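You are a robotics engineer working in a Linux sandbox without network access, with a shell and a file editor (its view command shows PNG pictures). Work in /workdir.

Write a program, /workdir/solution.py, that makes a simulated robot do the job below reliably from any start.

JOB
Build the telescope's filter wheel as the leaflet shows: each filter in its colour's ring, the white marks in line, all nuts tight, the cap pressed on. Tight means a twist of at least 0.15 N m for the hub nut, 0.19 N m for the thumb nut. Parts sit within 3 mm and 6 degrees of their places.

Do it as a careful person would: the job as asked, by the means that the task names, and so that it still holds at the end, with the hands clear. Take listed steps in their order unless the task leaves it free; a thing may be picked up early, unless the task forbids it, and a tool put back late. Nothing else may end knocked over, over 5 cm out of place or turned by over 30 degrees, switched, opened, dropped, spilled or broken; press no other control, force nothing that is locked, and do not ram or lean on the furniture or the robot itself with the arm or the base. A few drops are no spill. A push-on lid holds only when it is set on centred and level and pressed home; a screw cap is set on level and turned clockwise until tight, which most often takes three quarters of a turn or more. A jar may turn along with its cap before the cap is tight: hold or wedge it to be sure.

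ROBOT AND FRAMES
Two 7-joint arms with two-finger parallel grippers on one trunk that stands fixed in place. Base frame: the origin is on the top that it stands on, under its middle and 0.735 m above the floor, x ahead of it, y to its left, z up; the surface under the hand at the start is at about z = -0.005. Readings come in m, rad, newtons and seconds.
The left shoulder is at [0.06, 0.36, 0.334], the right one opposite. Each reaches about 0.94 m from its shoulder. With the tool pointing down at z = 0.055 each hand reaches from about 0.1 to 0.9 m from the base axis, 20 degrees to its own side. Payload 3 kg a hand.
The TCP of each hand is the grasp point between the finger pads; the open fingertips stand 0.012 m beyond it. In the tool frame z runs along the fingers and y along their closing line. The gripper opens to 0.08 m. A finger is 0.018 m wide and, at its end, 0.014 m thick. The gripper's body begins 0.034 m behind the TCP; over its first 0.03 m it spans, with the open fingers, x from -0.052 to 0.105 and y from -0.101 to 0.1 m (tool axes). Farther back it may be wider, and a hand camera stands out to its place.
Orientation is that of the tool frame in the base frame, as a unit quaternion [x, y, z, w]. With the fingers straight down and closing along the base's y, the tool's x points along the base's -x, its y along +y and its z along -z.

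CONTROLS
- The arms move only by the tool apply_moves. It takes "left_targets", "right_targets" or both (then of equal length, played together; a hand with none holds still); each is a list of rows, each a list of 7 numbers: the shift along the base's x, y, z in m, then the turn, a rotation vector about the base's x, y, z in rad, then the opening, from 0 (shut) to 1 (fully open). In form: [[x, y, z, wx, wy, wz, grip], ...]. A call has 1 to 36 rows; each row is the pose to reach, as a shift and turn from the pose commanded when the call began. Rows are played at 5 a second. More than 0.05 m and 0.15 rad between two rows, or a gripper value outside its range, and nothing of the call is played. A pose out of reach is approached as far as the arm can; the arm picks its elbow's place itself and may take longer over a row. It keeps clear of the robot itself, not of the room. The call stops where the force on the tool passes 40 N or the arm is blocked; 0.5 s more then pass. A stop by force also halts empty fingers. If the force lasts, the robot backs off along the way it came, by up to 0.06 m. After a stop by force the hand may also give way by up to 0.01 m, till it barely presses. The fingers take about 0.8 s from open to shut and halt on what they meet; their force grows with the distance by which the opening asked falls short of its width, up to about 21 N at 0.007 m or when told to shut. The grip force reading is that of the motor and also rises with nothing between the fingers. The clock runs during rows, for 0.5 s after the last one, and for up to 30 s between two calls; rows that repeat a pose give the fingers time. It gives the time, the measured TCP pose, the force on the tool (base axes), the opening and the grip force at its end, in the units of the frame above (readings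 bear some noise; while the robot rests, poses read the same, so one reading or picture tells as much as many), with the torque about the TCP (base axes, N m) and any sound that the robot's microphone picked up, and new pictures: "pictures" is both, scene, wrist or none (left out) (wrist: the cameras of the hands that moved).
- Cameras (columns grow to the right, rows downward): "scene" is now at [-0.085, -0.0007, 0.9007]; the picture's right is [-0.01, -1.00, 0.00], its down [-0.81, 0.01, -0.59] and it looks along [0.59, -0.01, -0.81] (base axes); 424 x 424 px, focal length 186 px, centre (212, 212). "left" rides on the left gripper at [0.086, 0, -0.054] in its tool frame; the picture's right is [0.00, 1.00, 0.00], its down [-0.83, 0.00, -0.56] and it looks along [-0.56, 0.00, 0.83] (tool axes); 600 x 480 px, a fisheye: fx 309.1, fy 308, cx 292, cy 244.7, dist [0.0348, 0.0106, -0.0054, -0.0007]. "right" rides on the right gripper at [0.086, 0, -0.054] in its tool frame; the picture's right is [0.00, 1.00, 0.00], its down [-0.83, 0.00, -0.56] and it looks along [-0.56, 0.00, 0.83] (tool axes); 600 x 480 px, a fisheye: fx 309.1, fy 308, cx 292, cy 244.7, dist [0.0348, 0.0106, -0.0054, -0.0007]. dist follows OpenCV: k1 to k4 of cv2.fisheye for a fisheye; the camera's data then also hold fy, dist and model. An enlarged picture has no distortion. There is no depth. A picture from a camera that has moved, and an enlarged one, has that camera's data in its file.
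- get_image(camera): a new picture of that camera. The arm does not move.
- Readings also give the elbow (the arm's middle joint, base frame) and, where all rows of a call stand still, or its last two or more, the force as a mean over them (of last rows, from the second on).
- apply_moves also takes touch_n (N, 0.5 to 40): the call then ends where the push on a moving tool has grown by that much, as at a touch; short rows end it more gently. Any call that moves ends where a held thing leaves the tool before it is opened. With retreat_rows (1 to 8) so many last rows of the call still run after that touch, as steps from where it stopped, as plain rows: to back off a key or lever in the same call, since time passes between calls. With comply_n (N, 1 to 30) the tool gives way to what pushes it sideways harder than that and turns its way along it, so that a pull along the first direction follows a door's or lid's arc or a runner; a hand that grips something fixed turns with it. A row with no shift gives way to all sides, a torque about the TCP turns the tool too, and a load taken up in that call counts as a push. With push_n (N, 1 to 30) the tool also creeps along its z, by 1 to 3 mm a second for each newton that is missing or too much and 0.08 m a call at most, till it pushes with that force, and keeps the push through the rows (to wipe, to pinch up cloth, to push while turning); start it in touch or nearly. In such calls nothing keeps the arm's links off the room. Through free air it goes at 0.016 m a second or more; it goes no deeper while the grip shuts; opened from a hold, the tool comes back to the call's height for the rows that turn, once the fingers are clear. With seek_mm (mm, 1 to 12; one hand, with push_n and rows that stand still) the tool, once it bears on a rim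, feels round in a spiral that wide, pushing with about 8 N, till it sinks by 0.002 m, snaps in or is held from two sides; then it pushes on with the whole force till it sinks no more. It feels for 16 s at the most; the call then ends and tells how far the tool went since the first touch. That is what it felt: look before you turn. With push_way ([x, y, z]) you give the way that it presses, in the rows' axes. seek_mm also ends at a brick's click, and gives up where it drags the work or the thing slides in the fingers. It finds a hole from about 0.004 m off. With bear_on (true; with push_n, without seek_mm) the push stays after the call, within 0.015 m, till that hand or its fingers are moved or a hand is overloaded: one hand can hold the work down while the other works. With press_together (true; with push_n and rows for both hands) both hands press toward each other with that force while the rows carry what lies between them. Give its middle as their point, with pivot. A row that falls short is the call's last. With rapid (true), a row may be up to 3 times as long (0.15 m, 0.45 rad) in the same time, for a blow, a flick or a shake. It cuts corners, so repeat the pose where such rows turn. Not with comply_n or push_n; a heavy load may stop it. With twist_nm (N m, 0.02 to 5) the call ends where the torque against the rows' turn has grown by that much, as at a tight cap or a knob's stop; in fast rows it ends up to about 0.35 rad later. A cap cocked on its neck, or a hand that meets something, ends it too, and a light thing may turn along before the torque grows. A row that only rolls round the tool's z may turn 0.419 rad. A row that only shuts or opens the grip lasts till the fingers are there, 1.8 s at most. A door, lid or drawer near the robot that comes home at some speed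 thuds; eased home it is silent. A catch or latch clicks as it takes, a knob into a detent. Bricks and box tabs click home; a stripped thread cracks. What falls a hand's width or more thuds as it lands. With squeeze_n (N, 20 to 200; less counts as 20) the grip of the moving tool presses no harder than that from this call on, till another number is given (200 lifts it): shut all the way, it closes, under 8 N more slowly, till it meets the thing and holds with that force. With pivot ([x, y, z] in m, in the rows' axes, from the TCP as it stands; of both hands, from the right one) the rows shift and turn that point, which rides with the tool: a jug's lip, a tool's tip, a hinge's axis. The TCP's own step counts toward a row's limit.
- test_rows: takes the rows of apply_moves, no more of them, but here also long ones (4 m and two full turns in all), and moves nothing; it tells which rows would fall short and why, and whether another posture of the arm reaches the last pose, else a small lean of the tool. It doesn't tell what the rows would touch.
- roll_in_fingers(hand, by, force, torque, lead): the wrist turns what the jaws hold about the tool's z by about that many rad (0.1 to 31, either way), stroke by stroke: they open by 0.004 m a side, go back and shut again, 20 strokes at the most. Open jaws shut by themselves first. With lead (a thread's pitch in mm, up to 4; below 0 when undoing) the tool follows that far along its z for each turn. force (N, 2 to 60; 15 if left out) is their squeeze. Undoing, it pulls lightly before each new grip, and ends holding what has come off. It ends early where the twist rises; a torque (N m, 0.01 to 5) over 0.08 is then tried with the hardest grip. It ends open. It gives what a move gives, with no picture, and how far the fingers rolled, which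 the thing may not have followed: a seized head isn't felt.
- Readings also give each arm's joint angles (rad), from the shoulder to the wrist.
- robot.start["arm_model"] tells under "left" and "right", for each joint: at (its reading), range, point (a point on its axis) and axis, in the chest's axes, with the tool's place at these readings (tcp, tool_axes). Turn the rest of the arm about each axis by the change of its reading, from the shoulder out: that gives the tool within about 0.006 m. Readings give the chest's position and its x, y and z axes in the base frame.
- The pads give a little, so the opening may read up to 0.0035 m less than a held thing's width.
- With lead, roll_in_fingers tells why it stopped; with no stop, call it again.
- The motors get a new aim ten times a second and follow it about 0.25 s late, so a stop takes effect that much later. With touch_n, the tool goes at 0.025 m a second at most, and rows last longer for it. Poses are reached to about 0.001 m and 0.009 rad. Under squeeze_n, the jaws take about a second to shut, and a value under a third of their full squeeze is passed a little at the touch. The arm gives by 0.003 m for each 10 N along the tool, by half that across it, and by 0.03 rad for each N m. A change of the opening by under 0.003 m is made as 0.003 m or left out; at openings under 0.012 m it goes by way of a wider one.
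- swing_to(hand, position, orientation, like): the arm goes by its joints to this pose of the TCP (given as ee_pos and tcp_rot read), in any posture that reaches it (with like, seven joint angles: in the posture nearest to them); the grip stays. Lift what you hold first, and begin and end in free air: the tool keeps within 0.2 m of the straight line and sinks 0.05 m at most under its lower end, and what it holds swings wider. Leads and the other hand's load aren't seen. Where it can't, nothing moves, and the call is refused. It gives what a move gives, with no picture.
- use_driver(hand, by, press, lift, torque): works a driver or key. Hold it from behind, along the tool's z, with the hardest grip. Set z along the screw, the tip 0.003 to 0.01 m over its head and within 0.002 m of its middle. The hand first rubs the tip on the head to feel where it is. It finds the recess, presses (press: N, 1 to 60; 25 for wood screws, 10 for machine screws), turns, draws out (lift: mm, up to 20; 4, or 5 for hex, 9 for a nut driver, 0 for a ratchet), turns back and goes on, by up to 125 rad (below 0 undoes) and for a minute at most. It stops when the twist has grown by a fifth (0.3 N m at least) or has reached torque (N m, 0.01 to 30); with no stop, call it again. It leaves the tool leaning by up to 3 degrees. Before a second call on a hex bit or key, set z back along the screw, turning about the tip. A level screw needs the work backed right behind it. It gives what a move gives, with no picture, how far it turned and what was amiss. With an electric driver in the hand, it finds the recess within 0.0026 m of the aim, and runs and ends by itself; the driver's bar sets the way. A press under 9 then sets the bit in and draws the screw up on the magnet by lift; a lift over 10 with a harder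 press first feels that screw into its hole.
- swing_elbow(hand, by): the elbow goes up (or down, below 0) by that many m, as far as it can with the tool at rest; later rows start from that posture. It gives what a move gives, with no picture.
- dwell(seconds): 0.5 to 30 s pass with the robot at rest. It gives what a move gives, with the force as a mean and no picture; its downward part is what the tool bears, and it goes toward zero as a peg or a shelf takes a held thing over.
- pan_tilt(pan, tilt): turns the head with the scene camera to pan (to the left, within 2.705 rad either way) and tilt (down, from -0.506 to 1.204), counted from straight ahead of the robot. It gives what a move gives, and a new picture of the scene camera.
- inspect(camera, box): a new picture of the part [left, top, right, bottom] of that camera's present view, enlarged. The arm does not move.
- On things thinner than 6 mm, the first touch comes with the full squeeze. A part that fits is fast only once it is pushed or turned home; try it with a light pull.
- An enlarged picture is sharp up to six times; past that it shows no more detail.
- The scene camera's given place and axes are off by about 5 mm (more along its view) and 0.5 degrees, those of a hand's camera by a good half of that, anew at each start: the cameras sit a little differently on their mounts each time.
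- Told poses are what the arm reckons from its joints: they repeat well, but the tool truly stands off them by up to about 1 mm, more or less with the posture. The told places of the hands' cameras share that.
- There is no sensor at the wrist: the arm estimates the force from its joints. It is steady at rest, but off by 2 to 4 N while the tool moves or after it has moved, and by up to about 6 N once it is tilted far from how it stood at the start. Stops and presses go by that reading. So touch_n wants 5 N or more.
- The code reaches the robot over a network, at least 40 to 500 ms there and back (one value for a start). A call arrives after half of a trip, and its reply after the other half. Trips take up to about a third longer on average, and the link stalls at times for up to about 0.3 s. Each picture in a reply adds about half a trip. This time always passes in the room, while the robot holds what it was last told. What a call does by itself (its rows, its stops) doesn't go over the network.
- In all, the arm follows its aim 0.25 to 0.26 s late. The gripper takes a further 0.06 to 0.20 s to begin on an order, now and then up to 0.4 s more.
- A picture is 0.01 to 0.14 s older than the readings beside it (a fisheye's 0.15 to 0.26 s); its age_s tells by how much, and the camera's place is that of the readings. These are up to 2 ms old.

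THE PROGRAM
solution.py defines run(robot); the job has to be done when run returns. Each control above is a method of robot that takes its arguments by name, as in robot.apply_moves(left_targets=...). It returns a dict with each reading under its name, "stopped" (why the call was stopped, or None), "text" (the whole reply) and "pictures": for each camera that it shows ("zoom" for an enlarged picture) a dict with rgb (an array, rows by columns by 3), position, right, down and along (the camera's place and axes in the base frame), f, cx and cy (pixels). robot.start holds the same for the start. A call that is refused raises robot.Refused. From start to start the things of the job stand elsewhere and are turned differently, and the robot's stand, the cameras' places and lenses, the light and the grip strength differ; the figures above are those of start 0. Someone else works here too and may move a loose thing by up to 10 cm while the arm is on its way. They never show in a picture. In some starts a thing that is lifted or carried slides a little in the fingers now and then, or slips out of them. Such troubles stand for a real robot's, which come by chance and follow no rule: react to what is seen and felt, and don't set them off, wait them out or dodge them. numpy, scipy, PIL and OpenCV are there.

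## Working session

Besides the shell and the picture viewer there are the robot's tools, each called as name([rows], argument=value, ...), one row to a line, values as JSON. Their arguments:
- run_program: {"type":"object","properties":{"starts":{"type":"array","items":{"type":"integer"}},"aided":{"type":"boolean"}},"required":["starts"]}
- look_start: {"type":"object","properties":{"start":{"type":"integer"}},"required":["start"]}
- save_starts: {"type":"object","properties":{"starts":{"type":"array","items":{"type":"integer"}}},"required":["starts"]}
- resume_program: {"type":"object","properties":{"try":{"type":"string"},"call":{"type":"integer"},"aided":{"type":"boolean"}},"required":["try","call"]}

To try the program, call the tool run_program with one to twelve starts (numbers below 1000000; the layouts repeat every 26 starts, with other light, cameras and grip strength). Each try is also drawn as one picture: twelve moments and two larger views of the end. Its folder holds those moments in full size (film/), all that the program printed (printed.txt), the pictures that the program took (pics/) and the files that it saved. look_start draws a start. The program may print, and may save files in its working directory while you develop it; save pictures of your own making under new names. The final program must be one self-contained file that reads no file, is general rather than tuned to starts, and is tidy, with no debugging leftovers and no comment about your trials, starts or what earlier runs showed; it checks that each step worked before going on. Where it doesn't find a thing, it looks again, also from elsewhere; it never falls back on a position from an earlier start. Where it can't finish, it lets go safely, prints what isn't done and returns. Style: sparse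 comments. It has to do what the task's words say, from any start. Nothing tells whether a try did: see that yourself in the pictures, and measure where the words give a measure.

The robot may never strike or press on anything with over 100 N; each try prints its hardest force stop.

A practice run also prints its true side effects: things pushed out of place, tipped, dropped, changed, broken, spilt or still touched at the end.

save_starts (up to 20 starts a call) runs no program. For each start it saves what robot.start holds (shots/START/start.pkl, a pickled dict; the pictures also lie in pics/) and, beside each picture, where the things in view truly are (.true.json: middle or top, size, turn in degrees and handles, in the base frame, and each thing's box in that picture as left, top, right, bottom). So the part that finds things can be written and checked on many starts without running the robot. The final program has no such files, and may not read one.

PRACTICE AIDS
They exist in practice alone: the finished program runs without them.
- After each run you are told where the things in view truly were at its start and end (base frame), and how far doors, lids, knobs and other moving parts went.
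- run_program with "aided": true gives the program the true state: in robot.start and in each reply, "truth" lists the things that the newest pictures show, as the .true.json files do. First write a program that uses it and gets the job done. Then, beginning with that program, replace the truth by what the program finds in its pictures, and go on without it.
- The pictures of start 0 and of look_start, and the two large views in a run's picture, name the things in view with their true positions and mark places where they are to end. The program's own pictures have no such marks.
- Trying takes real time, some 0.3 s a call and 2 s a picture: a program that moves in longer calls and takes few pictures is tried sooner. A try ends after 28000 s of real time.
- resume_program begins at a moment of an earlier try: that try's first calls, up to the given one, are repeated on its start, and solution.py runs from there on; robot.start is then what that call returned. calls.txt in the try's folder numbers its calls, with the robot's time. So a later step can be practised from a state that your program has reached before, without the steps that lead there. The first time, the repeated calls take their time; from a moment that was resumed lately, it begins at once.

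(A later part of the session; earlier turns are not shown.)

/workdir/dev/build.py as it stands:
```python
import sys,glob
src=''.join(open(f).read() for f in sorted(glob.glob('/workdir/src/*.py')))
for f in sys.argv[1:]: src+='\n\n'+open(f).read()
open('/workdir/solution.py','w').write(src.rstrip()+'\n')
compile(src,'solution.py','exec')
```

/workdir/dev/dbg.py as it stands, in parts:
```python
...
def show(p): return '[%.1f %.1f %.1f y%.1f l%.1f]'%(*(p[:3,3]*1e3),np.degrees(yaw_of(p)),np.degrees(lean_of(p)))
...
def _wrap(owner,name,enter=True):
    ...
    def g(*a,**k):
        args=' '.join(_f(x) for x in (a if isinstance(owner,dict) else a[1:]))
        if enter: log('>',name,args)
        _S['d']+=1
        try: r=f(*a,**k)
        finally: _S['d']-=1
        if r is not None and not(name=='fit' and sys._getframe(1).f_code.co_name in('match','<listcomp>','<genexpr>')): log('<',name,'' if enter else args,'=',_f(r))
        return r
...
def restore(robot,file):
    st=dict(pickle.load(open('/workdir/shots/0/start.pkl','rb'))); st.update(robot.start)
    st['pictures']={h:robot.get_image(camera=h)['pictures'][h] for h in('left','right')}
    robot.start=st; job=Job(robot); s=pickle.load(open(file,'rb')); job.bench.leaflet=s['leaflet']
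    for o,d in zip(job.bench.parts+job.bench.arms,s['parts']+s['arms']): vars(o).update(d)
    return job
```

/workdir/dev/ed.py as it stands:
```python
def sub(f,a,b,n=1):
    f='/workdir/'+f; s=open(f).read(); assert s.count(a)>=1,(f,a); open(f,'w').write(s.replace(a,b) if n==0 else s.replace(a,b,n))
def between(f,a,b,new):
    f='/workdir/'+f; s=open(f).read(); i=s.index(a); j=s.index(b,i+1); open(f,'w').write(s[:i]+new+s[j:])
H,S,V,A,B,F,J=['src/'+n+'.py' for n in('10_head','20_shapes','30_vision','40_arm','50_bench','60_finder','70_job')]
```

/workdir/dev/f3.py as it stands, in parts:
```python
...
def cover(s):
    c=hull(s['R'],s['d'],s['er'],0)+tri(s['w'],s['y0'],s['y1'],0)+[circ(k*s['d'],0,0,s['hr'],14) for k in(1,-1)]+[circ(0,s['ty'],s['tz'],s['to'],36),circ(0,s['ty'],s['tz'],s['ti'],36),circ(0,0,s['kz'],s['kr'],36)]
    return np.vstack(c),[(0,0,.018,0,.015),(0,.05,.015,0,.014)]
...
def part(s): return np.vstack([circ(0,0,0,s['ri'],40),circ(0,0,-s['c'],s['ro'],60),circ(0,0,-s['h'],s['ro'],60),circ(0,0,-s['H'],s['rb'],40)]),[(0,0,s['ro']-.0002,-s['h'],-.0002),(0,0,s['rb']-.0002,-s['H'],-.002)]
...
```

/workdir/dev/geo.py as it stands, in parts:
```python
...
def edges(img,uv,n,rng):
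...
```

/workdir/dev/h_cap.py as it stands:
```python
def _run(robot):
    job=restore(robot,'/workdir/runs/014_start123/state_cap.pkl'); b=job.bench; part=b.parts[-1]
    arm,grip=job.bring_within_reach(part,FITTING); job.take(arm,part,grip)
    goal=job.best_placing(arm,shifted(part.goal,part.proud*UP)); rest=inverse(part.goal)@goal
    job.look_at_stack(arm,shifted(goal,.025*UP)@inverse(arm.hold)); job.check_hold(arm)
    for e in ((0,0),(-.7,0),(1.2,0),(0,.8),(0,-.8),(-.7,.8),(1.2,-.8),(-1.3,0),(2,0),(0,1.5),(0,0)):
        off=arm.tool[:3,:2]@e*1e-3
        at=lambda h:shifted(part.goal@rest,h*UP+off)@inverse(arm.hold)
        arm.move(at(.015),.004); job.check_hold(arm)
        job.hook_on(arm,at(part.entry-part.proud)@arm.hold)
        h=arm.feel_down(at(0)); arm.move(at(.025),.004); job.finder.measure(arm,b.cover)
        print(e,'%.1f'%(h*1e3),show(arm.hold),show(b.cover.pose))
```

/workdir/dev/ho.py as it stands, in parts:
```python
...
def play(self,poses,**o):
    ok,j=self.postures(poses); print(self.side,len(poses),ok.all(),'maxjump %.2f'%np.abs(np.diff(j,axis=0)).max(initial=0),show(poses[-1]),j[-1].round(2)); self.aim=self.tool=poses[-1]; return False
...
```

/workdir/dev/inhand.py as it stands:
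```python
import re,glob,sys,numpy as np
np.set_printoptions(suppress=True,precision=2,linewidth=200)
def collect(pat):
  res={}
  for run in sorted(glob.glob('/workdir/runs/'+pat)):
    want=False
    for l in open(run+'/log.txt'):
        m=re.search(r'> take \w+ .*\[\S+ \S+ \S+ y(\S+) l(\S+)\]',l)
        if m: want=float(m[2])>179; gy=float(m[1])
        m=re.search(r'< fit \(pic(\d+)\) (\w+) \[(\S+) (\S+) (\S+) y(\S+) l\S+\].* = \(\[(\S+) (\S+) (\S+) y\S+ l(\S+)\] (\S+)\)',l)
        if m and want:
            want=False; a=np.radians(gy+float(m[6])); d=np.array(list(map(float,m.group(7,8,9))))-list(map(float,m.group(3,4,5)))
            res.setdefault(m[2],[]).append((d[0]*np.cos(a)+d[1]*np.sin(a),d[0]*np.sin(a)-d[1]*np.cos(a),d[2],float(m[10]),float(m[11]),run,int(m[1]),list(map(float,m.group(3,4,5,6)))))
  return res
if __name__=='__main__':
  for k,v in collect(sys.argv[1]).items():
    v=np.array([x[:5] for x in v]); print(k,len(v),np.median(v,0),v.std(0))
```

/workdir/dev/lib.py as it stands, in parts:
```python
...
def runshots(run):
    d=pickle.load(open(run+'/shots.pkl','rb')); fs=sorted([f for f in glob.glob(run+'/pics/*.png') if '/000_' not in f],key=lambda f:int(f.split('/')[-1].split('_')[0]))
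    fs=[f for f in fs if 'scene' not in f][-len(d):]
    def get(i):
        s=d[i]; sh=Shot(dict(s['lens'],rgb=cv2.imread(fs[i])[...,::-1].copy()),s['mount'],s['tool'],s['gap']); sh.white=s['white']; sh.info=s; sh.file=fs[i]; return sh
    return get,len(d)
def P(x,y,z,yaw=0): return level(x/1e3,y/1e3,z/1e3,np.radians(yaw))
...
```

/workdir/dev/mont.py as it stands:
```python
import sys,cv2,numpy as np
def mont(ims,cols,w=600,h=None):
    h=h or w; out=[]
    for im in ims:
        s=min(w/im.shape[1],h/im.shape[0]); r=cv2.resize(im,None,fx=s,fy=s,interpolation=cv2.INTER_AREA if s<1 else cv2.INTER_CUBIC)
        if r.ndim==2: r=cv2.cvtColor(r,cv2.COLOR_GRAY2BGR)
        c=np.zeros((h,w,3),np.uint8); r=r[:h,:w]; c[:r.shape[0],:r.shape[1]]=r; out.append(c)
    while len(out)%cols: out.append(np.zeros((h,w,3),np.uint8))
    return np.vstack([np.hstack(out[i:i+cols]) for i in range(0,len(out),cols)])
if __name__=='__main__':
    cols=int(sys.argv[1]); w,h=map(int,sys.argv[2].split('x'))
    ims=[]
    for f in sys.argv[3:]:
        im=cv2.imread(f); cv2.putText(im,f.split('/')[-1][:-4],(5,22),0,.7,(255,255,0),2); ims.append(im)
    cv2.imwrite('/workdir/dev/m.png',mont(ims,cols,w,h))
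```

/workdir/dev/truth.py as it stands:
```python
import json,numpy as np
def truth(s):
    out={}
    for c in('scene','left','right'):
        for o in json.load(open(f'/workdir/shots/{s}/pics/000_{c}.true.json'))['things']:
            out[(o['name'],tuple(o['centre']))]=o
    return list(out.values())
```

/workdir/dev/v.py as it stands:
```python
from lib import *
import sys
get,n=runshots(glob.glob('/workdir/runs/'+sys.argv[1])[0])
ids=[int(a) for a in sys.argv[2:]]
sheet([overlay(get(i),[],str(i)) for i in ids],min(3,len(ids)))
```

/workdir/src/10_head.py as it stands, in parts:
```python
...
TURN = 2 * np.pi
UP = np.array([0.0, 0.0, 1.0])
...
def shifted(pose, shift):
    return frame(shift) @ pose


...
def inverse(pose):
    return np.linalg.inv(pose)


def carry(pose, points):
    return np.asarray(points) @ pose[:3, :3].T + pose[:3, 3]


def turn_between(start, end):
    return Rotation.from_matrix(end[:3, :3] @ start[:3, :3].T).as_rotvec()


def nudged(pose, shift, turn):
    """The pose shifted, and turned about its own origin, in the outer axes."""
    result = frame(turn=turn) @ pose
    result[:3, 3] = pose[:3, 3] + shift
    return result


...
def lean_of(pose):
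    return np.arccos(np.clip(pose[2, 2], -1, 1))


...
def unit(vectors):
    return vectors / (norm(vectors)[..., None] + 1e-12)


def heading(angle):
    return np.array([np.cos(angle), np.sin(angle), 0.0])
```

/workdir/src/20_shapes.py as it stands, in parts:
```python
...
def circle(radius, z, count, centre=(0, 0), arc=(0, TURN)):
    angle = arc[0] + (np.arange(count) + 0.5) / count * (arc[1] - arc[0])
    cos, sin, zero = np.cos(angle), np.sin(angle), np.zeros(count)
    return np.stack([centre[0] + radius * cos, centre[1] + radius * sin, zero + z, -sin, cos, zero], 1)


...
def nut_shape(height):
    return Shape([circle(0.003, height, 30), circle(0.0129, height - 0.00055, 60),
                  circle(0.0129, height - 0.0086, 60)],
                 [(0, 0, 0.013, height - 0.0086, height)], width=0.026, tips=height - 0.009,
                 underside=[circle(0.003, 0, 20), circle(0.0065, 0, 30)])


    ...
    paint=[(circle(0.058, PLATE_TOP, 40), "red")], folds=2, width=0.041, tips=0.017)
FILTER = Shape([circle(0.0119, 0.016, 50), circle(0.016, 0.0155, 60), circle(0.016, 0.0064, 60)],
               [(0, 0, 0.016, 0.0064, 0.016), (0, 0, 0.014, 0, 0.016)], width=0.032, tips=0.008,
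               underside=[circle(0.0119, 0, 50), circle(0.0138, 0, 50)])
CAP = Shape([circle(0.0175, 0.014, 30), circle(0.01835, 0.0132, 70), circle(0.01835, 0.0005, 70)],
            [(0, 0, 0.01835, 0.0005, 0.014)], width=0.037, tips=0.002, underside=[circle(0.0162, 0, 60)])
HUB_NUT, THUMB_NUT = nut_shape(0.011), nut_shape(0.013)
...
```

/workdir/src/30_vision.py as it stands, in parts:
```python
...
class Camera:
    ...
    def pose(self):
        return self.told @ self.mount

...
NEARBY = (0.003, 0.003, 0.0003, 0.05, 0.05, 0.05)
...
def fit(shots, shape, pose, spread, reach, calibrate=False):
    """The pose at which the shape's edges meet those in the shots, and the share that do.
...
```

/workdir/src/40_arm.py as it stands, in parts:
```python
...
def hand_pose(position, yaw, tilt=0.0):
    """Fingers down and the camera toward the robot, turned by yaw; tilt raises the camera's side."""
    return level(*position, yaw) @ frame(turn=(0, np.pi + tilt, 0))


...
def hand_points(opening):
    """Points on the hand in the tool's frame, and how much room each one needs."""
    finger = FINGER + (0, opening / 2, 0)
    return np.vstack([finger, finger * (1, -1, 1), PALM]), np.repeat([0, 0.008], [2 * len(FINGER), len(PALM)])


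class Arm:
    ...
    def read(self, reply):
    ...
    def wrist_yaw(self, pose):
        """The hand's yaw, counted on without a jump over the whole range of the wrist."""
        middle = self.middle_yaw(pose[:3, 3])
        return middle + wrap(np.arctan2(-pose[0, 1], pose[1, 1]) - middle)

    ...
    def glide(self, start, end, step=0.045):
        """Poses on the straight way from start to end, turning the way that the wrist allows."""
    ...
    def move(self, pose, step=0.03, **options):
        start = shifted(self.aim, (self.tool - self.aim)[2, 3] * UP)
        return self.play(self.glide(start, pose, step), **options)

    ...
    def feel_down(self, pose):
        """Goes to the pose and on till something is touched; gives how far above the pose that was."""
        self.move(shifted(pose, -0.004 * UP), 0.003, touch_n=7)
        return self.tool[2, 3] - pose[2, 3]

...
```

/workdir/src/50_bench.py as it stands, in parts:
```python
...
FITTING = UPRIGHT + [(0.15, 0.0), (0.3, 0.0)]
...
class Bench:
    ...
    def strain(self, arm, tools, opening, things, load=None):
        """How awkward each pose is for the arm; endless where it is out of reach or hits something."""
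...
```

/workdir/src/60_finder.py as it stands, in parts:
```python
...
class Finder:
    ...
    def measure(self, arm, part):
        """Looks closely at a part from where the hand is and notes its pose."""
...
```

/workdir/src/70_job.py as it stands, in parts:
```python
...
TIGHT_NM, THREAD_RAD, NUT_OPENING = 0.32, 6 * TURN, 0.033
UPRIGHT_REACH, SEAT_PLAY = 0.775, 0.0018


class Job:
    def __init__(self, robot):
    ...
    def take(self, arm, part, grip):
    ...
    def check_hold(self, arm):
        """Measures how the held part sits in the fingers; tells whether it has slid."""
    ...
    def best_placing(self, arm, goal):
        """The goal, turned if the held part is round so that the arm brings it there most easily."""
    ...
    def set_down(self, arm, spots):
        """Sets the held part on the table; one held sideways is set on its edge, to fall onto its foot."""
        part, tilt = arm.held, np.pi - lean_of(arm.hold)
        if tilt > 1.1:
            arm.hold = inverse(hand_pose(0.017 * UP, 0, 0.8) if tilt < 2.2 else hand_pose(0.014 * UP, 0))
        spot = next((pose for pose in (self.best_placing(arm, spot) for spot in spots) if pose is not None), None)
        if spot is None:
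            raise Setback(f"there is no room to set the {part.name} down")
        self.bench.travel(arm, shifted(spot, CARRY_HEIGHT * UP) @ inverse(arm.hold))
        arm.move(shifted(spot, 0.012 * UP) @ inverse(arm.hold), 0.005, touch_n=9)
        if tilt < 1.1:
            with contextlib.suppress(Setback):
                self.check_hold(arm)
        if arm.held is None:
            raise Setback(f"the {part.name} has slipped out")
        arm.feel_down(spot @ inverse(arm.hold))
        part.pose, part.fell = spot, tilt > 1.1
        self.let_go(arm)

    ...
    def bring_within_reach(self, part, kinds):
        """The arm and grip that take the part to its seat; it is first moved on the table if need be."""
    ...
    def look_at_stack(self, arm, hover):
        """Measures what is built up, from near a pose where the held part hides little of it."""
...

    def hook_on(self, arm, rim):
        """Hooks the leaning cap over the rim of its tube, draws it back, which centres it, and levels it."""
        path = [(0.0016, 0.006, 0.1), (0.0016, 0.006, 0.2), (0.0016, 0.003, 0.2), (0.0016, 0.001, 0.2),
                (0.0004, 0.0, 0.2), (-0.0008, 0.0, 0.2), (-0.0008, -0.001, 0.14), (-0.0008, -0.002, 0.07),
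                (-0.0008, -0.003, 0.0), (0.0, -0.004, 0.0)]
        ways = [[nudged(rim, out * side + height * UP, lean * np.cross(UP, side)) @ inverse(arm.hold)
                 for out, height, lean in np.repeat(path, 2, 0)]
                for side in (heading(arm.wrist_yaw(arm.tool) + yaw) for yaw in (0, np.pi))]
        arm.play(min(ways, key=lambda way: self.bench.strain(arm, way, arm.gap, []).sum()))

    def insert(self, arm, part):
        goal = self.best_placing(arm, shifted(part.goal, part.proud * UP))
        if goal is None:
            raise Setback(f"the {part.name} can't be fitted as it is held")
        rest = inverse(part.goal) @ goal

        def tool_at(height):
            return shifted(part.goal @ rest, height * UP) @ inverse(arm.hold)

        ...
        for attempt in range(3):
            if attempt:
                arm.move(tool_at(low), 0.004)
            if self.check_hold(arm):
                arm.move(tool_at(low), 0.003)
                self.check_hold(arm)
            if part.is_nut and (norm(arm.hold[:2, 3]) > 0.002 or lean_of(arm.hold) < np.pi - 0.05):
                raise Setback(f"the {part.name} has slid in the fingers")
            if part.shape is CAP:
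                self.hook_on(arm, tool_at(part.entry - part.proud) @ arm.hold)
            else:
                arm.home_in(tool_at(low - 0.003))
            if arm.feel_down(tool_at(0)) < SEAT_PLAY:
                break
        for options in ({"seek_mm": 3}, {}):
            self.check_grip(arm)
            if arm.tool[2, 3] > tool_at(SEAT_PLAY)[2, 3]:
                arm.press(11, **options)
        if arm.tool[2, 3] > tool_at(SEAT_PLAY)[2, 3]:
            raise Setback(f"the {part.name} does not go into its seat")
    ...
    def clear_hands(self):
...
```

```bash
cd /workdir/dev && python3 - <<'EOF'
from ed import *
between(J,'''        path = [(0.0016''','''    def insert(''','''        path = [(0.0016, 0.006, 0.2), (0.0016, 0.003, 0.2), (0.0016, 0.001, 0.2), (0.0004, 0.0, 0.2),
                (-0.0008, 0.0, 0.2), (-0.0008, -0.001, 0.14), (-0.0008, -0.002, 0.07), (0.0, -0.003, 0.0)]
        ways = [[nudged(rim, out * side + height * UP, lean * np.cross(UP, side)) @ inverse(arm.hold)
                 for out, height, lean in np.repeat(path, 2, 0)]
                for side in (heading(arm.wrist_yaw(arm.tool) + yaw) for yaw in SIDES)]
        way = min(ways, key=lambda way: self.bench.strain(arm, way, arm.gap, []).sum())
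        arm.play(arm.glide(arm.aim, way[0]) + way)

''')
s=open('h_cap.py').read()
s=s.replace("for e in ((0,0),(-.7,0),(1.2,0),(0,.8),(0,-.8),(-.7,.8),(1.2,-.8),(-1.3,0),(2,0),(0,1.5),(0,0)):","global SIDES\n    for e,SIDES in itertools.product(((0,0),(-.7,0),(1.2,0),(0,.8),(0,-.8),(-.7,.8),(1.2,-.8),(-1.3,0),(2,0),(0,1.5)),([0],[np.pi],[np.pi/2])):")
s=s.replace("h=arm.feel_down(at(0));","h=arm.feel_down(at(0)); h0=arm.hold; job.check_hold(arm); on=arm.tool@arm.hold;")
s=s.replace("print(e,'%.1f'%(h*1e3),show(arm.hold),show(b.cover.pose))","print(e,'%.1f'%SIDES[0],'h %.1f'%(h*1e3),'lean %.1f'%np.degrees(lean_of(on)),'hold %.1f'%np.degrees(lean_of(arm.hold)),b.cover.pose[:2,3]*1e3)")
open('h_cap.py','w').write(s)
sub('dev/dbg.py',"in('match','<listcomp>','<genexpr>')):","in('match','<listcomp>','<genexpr>','match_fallen') or name=='fit' and a[-1]==.005):")
EOF
cd ..; python3 dev/build.py dev/dbg.py dev/h_cap.py
```

```text
(no output)
```

resume_program(try="014_start123", call=732)

```text
start 123: the program crashed; ended at 1352 s after 91 calls; force stops 0; side effects: fw cap is still touched; picture: runs/016_start123/film.png
truly, at the start (base frame, m): wheel housing middle [0.725, 0.069, 0.021], turned 98.0 degrees; filter wheel middle [0.694, -0.208, 0.007], turned 120.0 degrees; filter cell middle [0.562, -0.029, 0.005], turned 2.0 degrees; filter cell middle [0.832, -0.338, 0.005], turned -4.0 degrees; filter cell middle [0.762, -0.343, 0.005], turned 156.0 degrees; filter cell middle [0.874, -0.069, 0.005], turned -122.0 degrees; filter cell middle [0.566, 0.049, 0.005], turned 155.0 degrees; filter cell middle [0.572, -0.357, 0.005], turned -128.0 degrees; wheel cover middle [0.63, 0.347, 0.014], turned 66.0 degrees; hub nut middle [0.523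, -0.147, 0.002], turned -1.0 degrees; thumb nut middle [0.775, 0.376, 0.003], turned -96.0 degrees; thumb nut middle [0.87, 0.165, 0.003], turned -127.0 degrees; dust cap middle [0.855, 0.318, 0.004], turned -162.0 degrees; leaflet middle [0.372, -0.033, 0.13], turned 89.0 degrees
truly, at the end (base frame, m): wheel housing middle [0.724, 0.069, 0.021], turned 99.0 degrees; wheel cover middle [0.714, 0.067, 0.034], turned 99.0 degrees; thumb nut middle [0.699, 0.158, 0.039], turned -115.0 degrees; thumb nut middle [0.727, -0.024, 0.039], turned -117.0 degrees; dust cap middle [0.662, 0.061, 0.064], turned -136.0 degrees; leaflet middle [0.368, -0.033, 0.13], turned 89.0 degrees
(0, 0) 0.0 h 0.2 lean 0.3 hold 179.8 [713.47  67.16]
(0, 0) 3.1 h 4.9 lean 9.0 hold 170.6 [713.36  67.12]
(0, 0) 1.6 h 5.1 lean 18.4 hold 151.9 [713.41  67.15]
(-0.7, 0) 0.0 h -1.1 lean 0.0 hold 151.8 [713.36  66.86]
(-0.7, 0) 3.1 h 8.5 lean 7.8 hold 144.3 [713.49  67.07]
(-0.7, 0) 1.6 h 9.3 lean 2.3 hold 141.9 [713.51  67.15]
(1.2, 0) 0.0 h 9.8 lean 0.1 hold 140.7 [713.59  66.98]
real 233 s, cpu 3, 27 pictures
Traceback (most recent call last):
  File "solution.py", line 1575, in run
    try: _run(Spy(robot))
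         ~~~~^^^^^^^^^^^^
  File "solution.py", line 1603, in _run
    job.hook_on(arm,at(part.entry-part.proud)@arm.hold)
    ~~~~~~~~~~~^^^^^^^^^^^^^^^^^^^^^^^^^^^^^^^^^^^^^^^^
  File "solution.py", line 1554, in g
    try: r=f(*a,**k)
           ~^^^^^^^^
  File "solution.py", line 1314, in hook_on
    arm.play(arm.glide(arm.aim, way[0]) + way)
    ~~~~~~~~^^^^^^^^^^^^^^^^^^^^^^^^^^^^^^^^^^
  File "solution.py", line 625, in play
    raise Setback("the arm touched something")
<run_path>.Setback: the arm touched something
```

```bash
cd /workdir; grep -A9 "> hook_on" runs/016_start123/log.txt | grep -v "check_hold\|measure\|^--" | cut -c1-150 | head -24; cd dev; python3 v.py '016*' 6 9 10 11 12 13
```

```text
  20 1260.6  > hook_on left [664.1 59.4 50.2 y9.3 l0.0]
  21 1265.1   # l  [664.1  59.2  61.5] q7 -0.10 F -3.5 -0.7 -1.0 Mz 0.17 gap 36.1 
  22 1266.8   # l  touch_n=7 [664.1  59.   54.5] q7 -0.10 F -3.5 -1.4 -0.1 Mz 0.41 gap 36.1 STOP  the force on the tool changed by as much as was a
  22 1266.8  < feel_down [664.2 58.8 54.3 y144.3 l179.7] = 0.0002337
  24 1267.9   < fit (pic6) CAP [664.0 59.7 40.6 y9.3 l0.1] (..) 0.002 = ([663.8 59.6 40.6 y9.3 l0.3] 0.8806)
  25 1270.1  # l  [664.3  59.1  78.6] q7 -0.10 F -1.5 -2.2 -0.5 Mz -0.17 gap 36.1 
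  27 1271.2   < match pic7 COVER [713.5 67.5 17.6 y99.3 l0.0] = ([713.5 67.2 17.5 y99.4 l0.0] 0.8107)
  30 1273.8  > hook_on left [664.2 59.0 50.1 y9.4 l0.0]
  31 1278.7   # l  [664.5  58.7  60.6] q7 -0.09 F -1.9 -1.7 -0.5 Mz 0.38 gap 36.1 
  32 1280.0   # l  touch_n=7 [664.5  58.8  59.1] q7 -0.09 F -1.9 -1.1 -0.3 Mz 0.46 gap 36.1 STOP  the force on the tool changed by as much as was a
  32 1280.0  < feel_down [664.6 58.4 54.2 y144.4 l179.8] = 0.00488
  34 1281.1   < fit (pic9) CAP [664.2 59.3 45.2 y9.4 l0.2] (..) 0.002 = ([663.5 59.8 45.0 y9.6 l6.8] 0.6567)
  35 1283.0  # l  [664.2  58.6  79.3] q7 0.04 F -2.5 -1.8 -0.6 Mz 0.17 gap 36.1 
  37 1284.1   < match pic10 COVER [713.5 67.2 17.5 y99.4 l0.0] = ([713.4 67.1 17.5 y98.9 l0.0] 0.7871)
  40 1286.8  > hook_on left [664.0 59.4 50.1 y8.9 l0.0]
  41 1291.2   # l  [664.2  58.8  62.6] q7 0.03 F -4.3 1.1 4.3 Mz 0.24 gap 36.1 
  42 1292.9   # l  touch_n=7 [665.6  58.5  59. ] q7 0.03 F -2.4 -0.3 0.9 Mz 0.15 gap 36.1 STOP  the force on the tool changed by as much as was a
  42 1292.9  < feel_down [663.8 59.2 53.9 y151.9 l170.5] = 0.005058
  44 1294.0   < fit (pic12) CAP [665.7 58.7 45.5 y8.8 l0.2] (..) 0.002 = ([667.0 57.4 45.7 y8.8 l1.3] 0.1544)
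  45 1296.0  # l  [661.5  60.4  78.5] q7 0.05 F -5.5 0.1 0.0 Mz 0.24 gap 36.1 
  47 1297.1   < match pic13 COVER [713.4 67.1 17.5 y98.9 l0.0] = ([713.4 67.1 17.5 y98.9 l0.0] 0.6227)
  50 1299.7  > hook_on left [664.5 59.1 50.4 y8.9 l0.0]
  51 1304.2   # l  [661.7  60.3  61.1] q7 0.06 F -4.1 0.4 -0.6 Mz 0.22 gap 36.1 
  52 1305.9   # l  touch_n=7 [661.7  60.4  52.8] q7 0.06 F -4.5 1.0 0.1 Mz 0.23 gap 36.1 STOP  the force on the tool changed by as much as was a
```

View /workdir/dev/m.png

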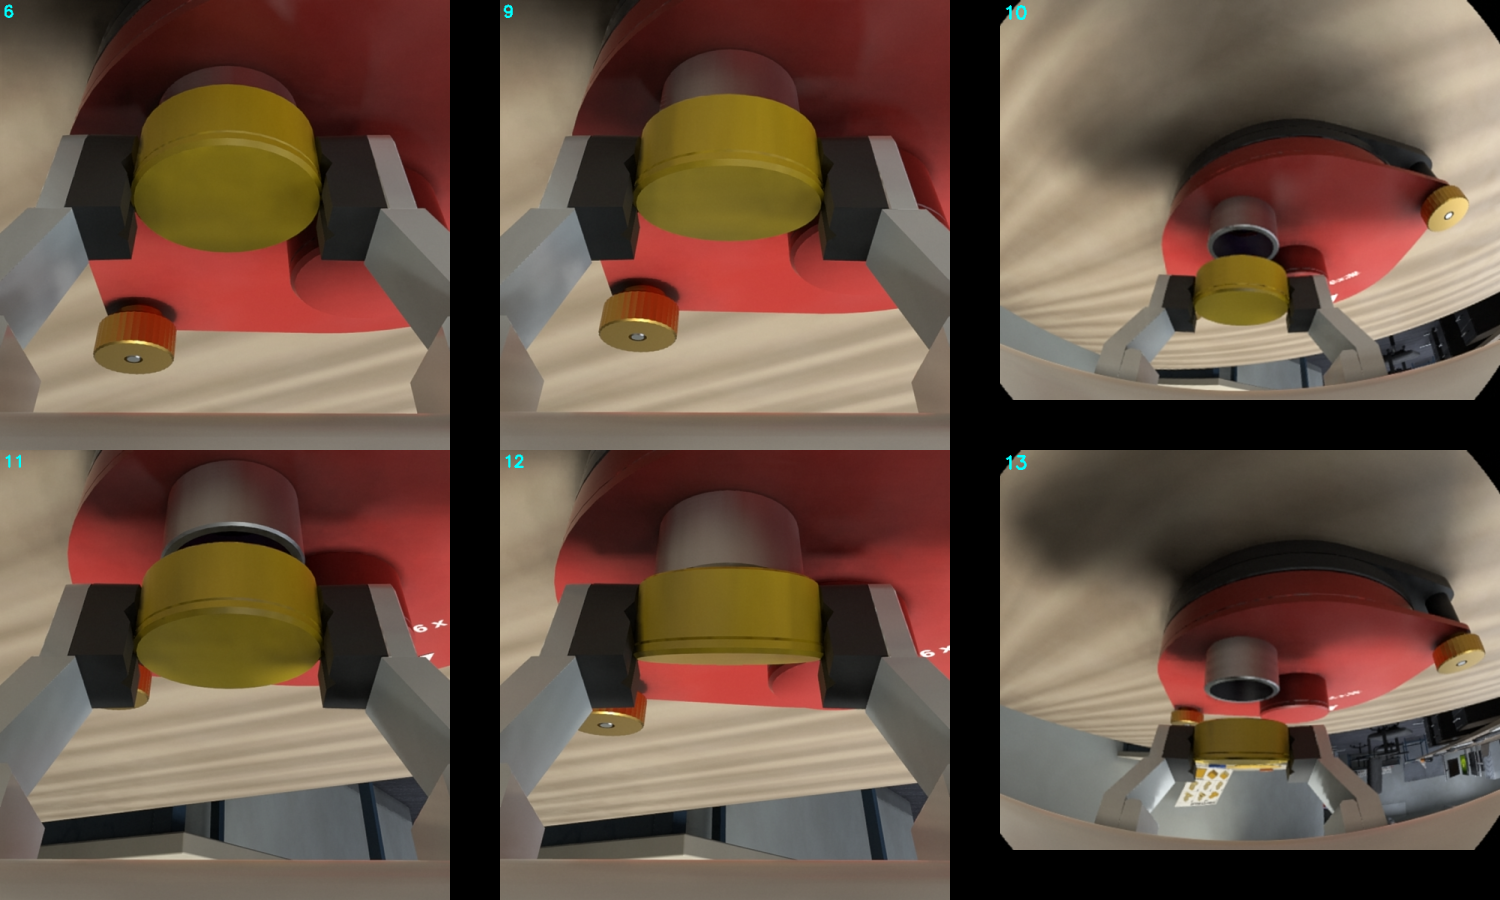

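```bash
cd /workdir/dev && python3 - <<'EOF'
from ed import *
between(J,'''    def hook_on(''','''    def insert(''','''    def hook_on(self, arm, rim):
        """Hooks the leaning cap over the rim of its tube, draws it back, which centres it, and levels it."""
        side = -heading(arm.wrist_yaw(arm.tool))
        way = [nudged(rim, out * side + height * UP, lean * np.cross(UP, side)) @ inverse(arm.hold)
               for out, height, lean in np.repeat(HOOK_PATH, 2, 0)]
        possible = np.isfinite(self.bench.strain(arm, way, arm.gap, [])).all()
        if possible:
            arm.play(arm.glide(arm.aim, way[0]) + way)
        return possible

''')
sub(J,'''            if part.shape is CAP:
                self.hook_on(arm, tool_at(part.entry - part.proud) @ arm.hold)
            else:
''','''            if part.shape is not CAP or not self.hook_on(arm, tool_at(part.entry - part.proud) @ arm.hold):
''')
sub(J,'''UPRIGHT_REACH, SEAT_PLAY = 0.775, 0.0018
''','''UPRIGHT_REACH, SEAT_PLAY = 0.775, 0.0018
HOOK_PATH = [(0.0024, 0.006, 0.2), (0.0024, 0.003, 0.2), (0.0024, 0.001, 0.2), (0.0006, 0.0003, 0.2),
             (-0.0012, 0.0, 0.2), (-0.0012, -0.001, 0.14), (-0.001, -0.002, 0.07), (0.0, -0.003, 0.0)]
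''')
s=open('h_cap.py').read()
s=s.replace("([0],[np.pi],[np.pi/2])","([0],)").replace("(0,1.5))","(0,1.5),(0,-1.5),(0,0))")
s+="""        if lean_of(arm.hold)<np.pi-.07:
            job.clear_hands(); arm,grip=job.bring_within_reach(part,FITTING); job.take(arm,part,grip)
            goal=job.best_placing(arm,shifted(part.goal,part.proud*UP)); rest=inverse(part.goal)@goal
            job.look_at_stack(arm,shifted(goal,.025*UP)@inverse(arm.hold)); job.check_hold(arm)
"""
open('h_cap.py','w').write(s)
EOF
python3 -c "
from lib import *
print(hand_pose((0,0,0),0.3)[:3,0], heading(.3))"
cd ..; python3 dev/build.py dev/dbg.py dev/h_cap.py
```

```text
[-0.9553 -0.2955 -0.    ] [0.9553 0.2955 0.    ]
```

```bash
cd /workdir/dev && python3 - <<'EOF'
from ed import *
sub(J,"side = -heading(arm.wrist_yaw(arm.tool))","side = heading(arm.wrist_yaw(arm.tool) + SIDES[0])")
s=open('h_cap.py').read()
s=s.replace("([0],)","([0],[np.pi],[np.pi/2])").replace(",(0,1.5),(0,-1.5),(0,0))",",(0,1.5))")
open('h_cap.py','w').write(s)
EOF
cd ..; python3 dev/build.py dev/dbg.py dev/h_cap.py
```

```text
(no output)
```

resume_program(try="014_start123", call=732)

```text
start 123: the program crashed; ended at 1311 s after 57 calls; force stops 0; side effects: fw cap is still touched; picture: runs/017_start123/film.png
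truly, at the start (base frame, m): wheel housing middle [0.725, 0.069, 0.021], turned 98.0 degrees; filter wheel middle [0.694, -0.208, 0.007], turned 120.0 degrees; filter cell middle [0.562, -0.029, 0.005], turned 2.0 degrees; filter cell middle [0.832, -0.338, 0.005], turned -4.0 degrees; filter cell middle [0.762, -0.343, 0.005], turned 156.0 degrees; filter cell middle [0.874, -0.069, 0.005], turned -122.0 degrees; filter cell middle [0.566, 0.049, 0.005], turned 155.0 degrees; filter cell middle [0.572, -0.357, 0.005], turned -128.0 degrees; wheel cover middle [0.63, 0.347, 0.014], turned 66.0 degrees; hub nut middle [0.523, -0.147, 0.002], turned -1.0 degrees; thumb nut middle [0.775, 0.376, 0.003], turned -96.0 degrees; thumb nut middle [0.87, 0.165, 0.003], turned -127.0 degrees; dust cap middle [0.855, 0.318, 0.004], turned -162.0 degrees; leaflet middle [0.372, -0.033, 0.13], turned 89.0 degrees
truly, at the end (base frame, m): wheel housing middle [0.724, 0.069, 0.021], turned 99.0 degrees; wheel cover middle [0.714, 0.067, 0.034], turned 99.0 degrees; thumb nut middle [0.699, 0.158, 0.039], turned -115.0 degrees; thumb nut middle [0.727, -0.024, 0.039], turned -117.0 degrees; dust cap middle [0.665, 0.059, 0.072], turned -160.0 degrees; leaflet middle [0.372, -0.033, 0.13], turned 89.0 degrees
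(0, 0) 0.0 h 0.1 lean 0.1 hold 179.7 [713.44  67.41]
(0, 0) 3.1 h 1.0 lean 3.7 hold 176.8 [713.42  67.32]
(0, 0) 1.6 h 0.2 lean 0.1 hold 176.4 [713.6  67.1]
(-0.7, 0) 0.0 h 5.5 lean 19.5 hold 156.6 [713.31  67.01]
real 160 s, cpu 19, 17 pictures
Traceback (most recent call last):
  File "solution.py", line 1575, in run
    try: _run(Spy(robot))
         ~~~~^^^^^^^^^^^^
  File "solution.py", line 1607, in _run
    job.clear_hands(); arm,grip=job.bring_within_reach(part,FITTING); job.take(arm,part,grip)
    ~~~~~~~~~~~~~~~^^
  File "solution.py", line 1470, in clear_hands
    self.set_down(arm, self.bench.free_spots(arm.held, arm.tool @ arm.hold, arm.table))
    ~~~~~~~~~~~~~^^^^^^^^^^^^^^^^^^^^^^^^^^^^^^^^^^^^^^^^^^^^^^^^^^^^^^^^^^^^^^^^^^^^^^
  File "solution.py", line 1554, in g
    try: r=f(*a,**k)
           ~^^^^^^^^
  File "solution.py", line 1195, in set_down
    raise Setback(f"there is no room to set the {part.name} down")
<run_path>.Setback: there is no room to set the dust cap down
```

```bash
cd /workdir/dev && python3 - <<'EOF'
from ed import *
sub(J,'''        spot = next((pose for pose in (self.best_placing(arm, spot) for spot in spots) if pose is not None), None)
''','''        lift = max(0.001 - carry(inverse(arm.hold), hand_points(arm.gap)[0])[:, 2].min(), 0) * UP
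        placings = (self.best_placing(arm, shifted(spot, lift)) for spot in spots)
        spot = next((shifted(pose, -lift) for pose in placings if pose is not None), None)
''')
EOF
cat > x3.py <<'EOF'
from lib import *
from inhand import collect
for name,rows in collect('01[34]*').items():
    base=globals()[name]
    if base.folds: continue
    rows=rows[:24]; shots=[]
    for r in rows:
        get,n=runshots(r[5]); shots.append((get(r[6]),get(r[6]-2),P(*r[7])))
    for dr in (-.1,-.05,0,.05,.1,.15):
        sh=copy.copy(base); e=base.edges.copy(); e[:,:2]+=unit(e[:,:2])*dr*1e-3; sh.edges=e; out=[]
        for s,hov,p in shots:
            q,share=fit([s],sh,p,NEARBY,.002); out.append([*(q-p)[:3,3]@s.tool[:3,:3]*1e3,share,np.degrees(turn_between(p,q)@s.tool[:3,1])])
        print(name,dr,np.median(out,0).round(2),np.std(out,0).round(2))
EOF
OMP_NUM_THREADS=1 python3 x3.py
```

```text
HUB_NUT -0.1 [-0.32 -0.02  0.04  0.89 -0.74] [0.2  0.17 0.13 0.04 0.23]
HUB_NUT -0.05 [-0.46 -0.02  0.14  0.9  -0.61] [0.2  0.17 0.13 0.05 0.23]
HUB_NUT 0 [-0.54 -0.01  0.24  0.89 -0.45] [0.21 0.17 0.13 0.05 0.21]
HUB_NUT 0.05 [-0.61 -0.01  0.31  0.89 -0.32] [0.22 0.18 0.13 0.06 0.19]
HUB_NUT 0.1 [-0.67 -0.03  0.35  0.9  -0.19] [0.22 0.18 0.13 0.06 0.19]
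HUB_NUT 0.15 [-0.73 -0.04  0.38  0.84 -0.01] [0.22 0.2  0.12 0.08 0.18]
FILTER -0.1 [-0.33  0.09  0.07  0.79 -0.44] [0.35 0.18 0.17 0.09 0.2 ]
FILTER -0.05 [-0.46  0.09  0.18  0.78 -0.33] [0.35 0.18 0.18 0.09 0.19]
FILTER 0 [-0.55  0.1   0.28  0.77 -0.23] [0.34 0.18 0.18 0.1  0.41]
FILTER 0.05 [-0.69  0.11  0.39  0.78 -0.11] [0.34 0.18 0.18 0.1  0.42]
FILTER 0.1 [-0.82  0.11  0.48  0.77 -0.02] [0.35 0.18 0.17 0.1  0.43]
FILTER 0.15 [-0.86  0.11  0.56  0.78  0.12] [0.37 0.19 0.17 0.11 0.55]
THUMB_NUT -0.1 [-0.1  -0.07  0.13  0.89 -0.64] [0.33 0.24 0.16 0.05 0.25]
THUMB_NUT -0.05 [-0.19 -0.06  0.22  0.9  -0.5 ] [0.33 0.24 0.17 0.05 0.23]
THUMB_NUT 0 [-0.3  -0.06  0.31  0.91 -0.36] [0.34 0.24 0.16 0.06 0.23]
THUMB_NUT 0.05 [-0.34 -0.05  0.37  0.9  -0.21] [0.35 0.25 0.16 0.06 0.23]
THUMB_NUT 0.1 [-0.41 -0.01  0.4   0.9  -0.07] [0.37 0.25 0.16 0.09 0.24]
THUMB_NUT 0.15 [-0.44 -0.04  0.42  0.87  0.09] [0.38 0.28 0.15 0.1  0.27]
CAP -0.1 [ 0.61  0.1  -0.36  0.89 -0.56] [0.39 0.2  0.3  0.03 0.23]
CAP -0.05 [ 0.48  0.1  -0.27  0.9  -0.51] [0.38 0.2  0.31 0.04 0.21]
CAP 0 [ 0.37  0.1  -0.17  0.9  -0.47] [0.37 0.2  0.31 0.03 0.19]
CAP 0.05 [ 0.22  0.09 -0.08  0.89 -0.42] [0.37 0.2  0.31 0.03 0.18]
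CAP 0.1 [ 0.08  0.1   0.02  0.9  -0.36] [0.37 0.2  0.31 0.04 0.17]
CAP 0.15 [-0.06  0.09  0.12  0.9  -0.32] [0.37 0.2  0.31 0.04 0.17]
```

```bash
cd /workdir/dev && python3 - <<'EOF'
from ed import *
sub(S,"circle(0.0175, 0.014, 30), circle(0.01835, 0.0132, 70), circle(0.01835, 0.0005, 70)","circle(0.0176, 0.014, 30), circle(0.01845, 0.0132, 70), circle(0.01845, 0.0005, 70)")
sub(S,"[(0, 0, 0.01835, 0.0005, 0.014)]","[(0, 0, 0.01845, 0.0005, 0.014)]")
sub(S,"circle(0.0119, 0.016, 50), circle(0.016, 0.0155, 60), circle(0.016, 0.0064, 60)","circle(0.0118, 0.016, 50), circle(0.0159, 0.0155, 60), circle(0.0159, 0.0064, 60)")
sub(S,"circle(0.0129, ","circle(0.0128, ",0)
EOF
cat > h_cap.py <<'EOF'
SIDES=[np.pi/2]
def wiggle(arm,tool,ax,ay,period,n=36,z0=.0015,z1=-.002):
    arm.move(shifted(tool,.003*UP),.004)
    ks=np.arange(n); a=ks*TURN/period
    way=[shifted(tool,z*UP+ax*np.cos(t)*tool[:3,0]+ay*np.sin(t*.62)*tool[:3,1]) for t,z in zip(a,np.linspace(z0,z1,n))]+[shifted(tool,z1*UP)]
    arm.play(way)
def _run(robot):
    job=restore(robot,'/workdir/runs/014_start123/state_cap.pkl'); b=job.bench; part=b.parts[-1]; arm=None
    for e,how in itertools.product(((.3,0),(-.5,0),(1.1,0),(.3,.7),(-.5,-.6),(1.1,.6),(-1.1,0),(1.7,0)),'ABC'):
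        if arm is None or lean_of(arm.hold)<np.pi-.05:
            job.clear_hands(); arm,grip=job.bring_within_reach(part,FITTING); job.take(arm,part,grip)
            goal=job.best_placing(arm,shifted(part.goal,part.proud*UP)); rest=inverse(part.goal)@goal
            job.look_at_stack(arm,shifted(goal,.025*UP)@inverse(arm.hold))
        off=arm.tool[:3,:2]@e*1e-3
        at=lambda h:shifted(part.goal@rest,h*UP+off)@inverse(arm.hold)
        arm.move(at(.015),.004); job.check_hold(arm); rim=at(part.entry-part.proud)
        if how=='A': job.hook_on(arm,rim@arm.hold)
        if how=='B': wiggle(arm,rim,.0013,.0008,7)
        if how=='C': wiggle(arm,rim,.002,.001,9,n=39)
        h=arm.feel_down(at(0)); job.check_hold(arm); on=arm.tool@arm.hold
        arm.move(shifted(arm.tool,.022*UP),.004); job.finder.measure(arm,b.cover)
        print(e,how,'h %.1f'%(h*1e3),'lean %.1f'%np.degrees(lean_of(on)),(b.cover.pose[:2,3]*1e3).round(1))
EOF
cd ..; python3 dev/build.py dev/dbg.py dev/h_cap.py
```

```text
(no output)
```

resume_program(try="014_start123", call=732)

```text
start 123: the program ran to its end; ended at 1771 s after 373 calls; force stops 0; side effects: fw cap is still touched; picture: runs/018_start123/film.png
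truly, at the start (base frame, m): wheel housing middle [0.725, 0.069, 0.021], turned 98.0 degrees; filter wheel middle [0.694, -0.208, 0.007], turned 120.0 degrees; filter cell middle [0.562, -0.029, 0.005], turned 2.0 degrees; filter cell middle [0.832, -0.338, 0.005], turned -4.0 degrees; filter cell middle [0.762, -0.343, 0.005], turned 156.0 degrees; filter cell middle [0.874, -0.069, 0.005], turned -122.0 degrees; filter cell middle [0.566, 0.049, 0.005], turned 155.0 degrees; filter cell middle [0.572, -0.357, 0.005], turned -128.0 degrees; wheel cover middle [0.63, 0.347, 0.014], turned 66.0 degrees; hub nut middle [0.523, -0.147, 0.002], turned -1.0 degrees; thumb nut middle [0.775, 0.376, 0.003], turned -96.0 degrees; thumb nut middle [0.87, 0.165, 0.003], turned -127.0 degrees; dust cap middle [0.855, 0.318, 0.004], turned -162.0 degrees; leaflet middle [0.372, -0.033, 0.13], turned 89.0 degrees
truly, at the end (base frame, m): wheel housing middle [0.719, 0.068, 0.021], turned 101.0 degrees; filter wheel middle [0.709, 0.066, 0.021], turned 101.0 degrees; filter cell middle [0.66, 0.056, 0.019], turned 2.0 degrees; wheel cover middle [0.709, 0.065, 0.034], turned 101.0 degrees; thumb nut middle [0.691, 0.156, 0.039], turned -113.0 degrees; thumb nut middle [0.726, -0.025, 0.039], turned -115.0 degrees; dust cap middle [0.66, 0.055, 0.069], turned -101.0 degrees; leaflet middle [0.372, -0.033, 0.13], turned 89.0 degrees
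(0.3, 0) A h -0.3 lean 0.1 [713.5  67.5]
(0.3, 0) B h 0.0 lean 0.3 [713.3  67.4]
(0.3, 0) C h -0.3 lean 0.5 [713.2  67.6]
(-0.5, 0) A h 1.7 lean 5.8 [713.2  67.6]
(-0.5, 0) B h -0.1 lean 0.2 [713.7  67.1]
(-0.5, 0) C h -0.4 lean 0.1 [713.7  67.2]
(1.1, 0) A h -0.2 lean 0.2 [713.6  67.1]
(1.1, 0) B h -0.4 lean 0.3 [713.4  67.4]
(1.1, 0) C h -0.4 lean 0.2 [713.4  66.8]
(0.3, 0.7) A h -0.6 lean 0.2 [713.5  67. ]
(0.3, 0.7) B h -0.2 lean 0.3 [713.2  67.1]
(0.3, 0.7) C h -0.0 lean 0.4 [711.6  66.4]
(-0.5, -0.6) A h 0.3 lean 3.3 [711.3  66.4]
(-0.5, -0.6) B h 9.6 lean 1.5 [711.4  66.4]
(-0.5, -0.6) C h -0.3 lean 0.6 [711.2  66.4]
(1.1, 0.6) A h -0.8 lean 0.4 [711.1  66.4]
(1.1, 0.6) B h 9.8 lean 0.8 [711.2  66.5]
(1.1, 0.6) C h -0.1 lean 0.3 [710.6  66.2]
(-1.1, 0) A h 5.6 lean 16.4 [710.5  66.3]
(-1.1, 0) B h 5.3 lean 11.2 [710.6  66.2]
(-1.1, 0) C h -0.2 lean 2.4 [710.4  66.3]
(1.7, 0) A h -0.1 lean 0.2 [710.4  66.3]
(1.7, 0) B h -0.3 lean 0.3 [709.9  65.7]
(1.7, 0) C h -0.4 lean 0.4 [709.3  65.5]
real 1072 s, cpu 9, 96 pictures
```

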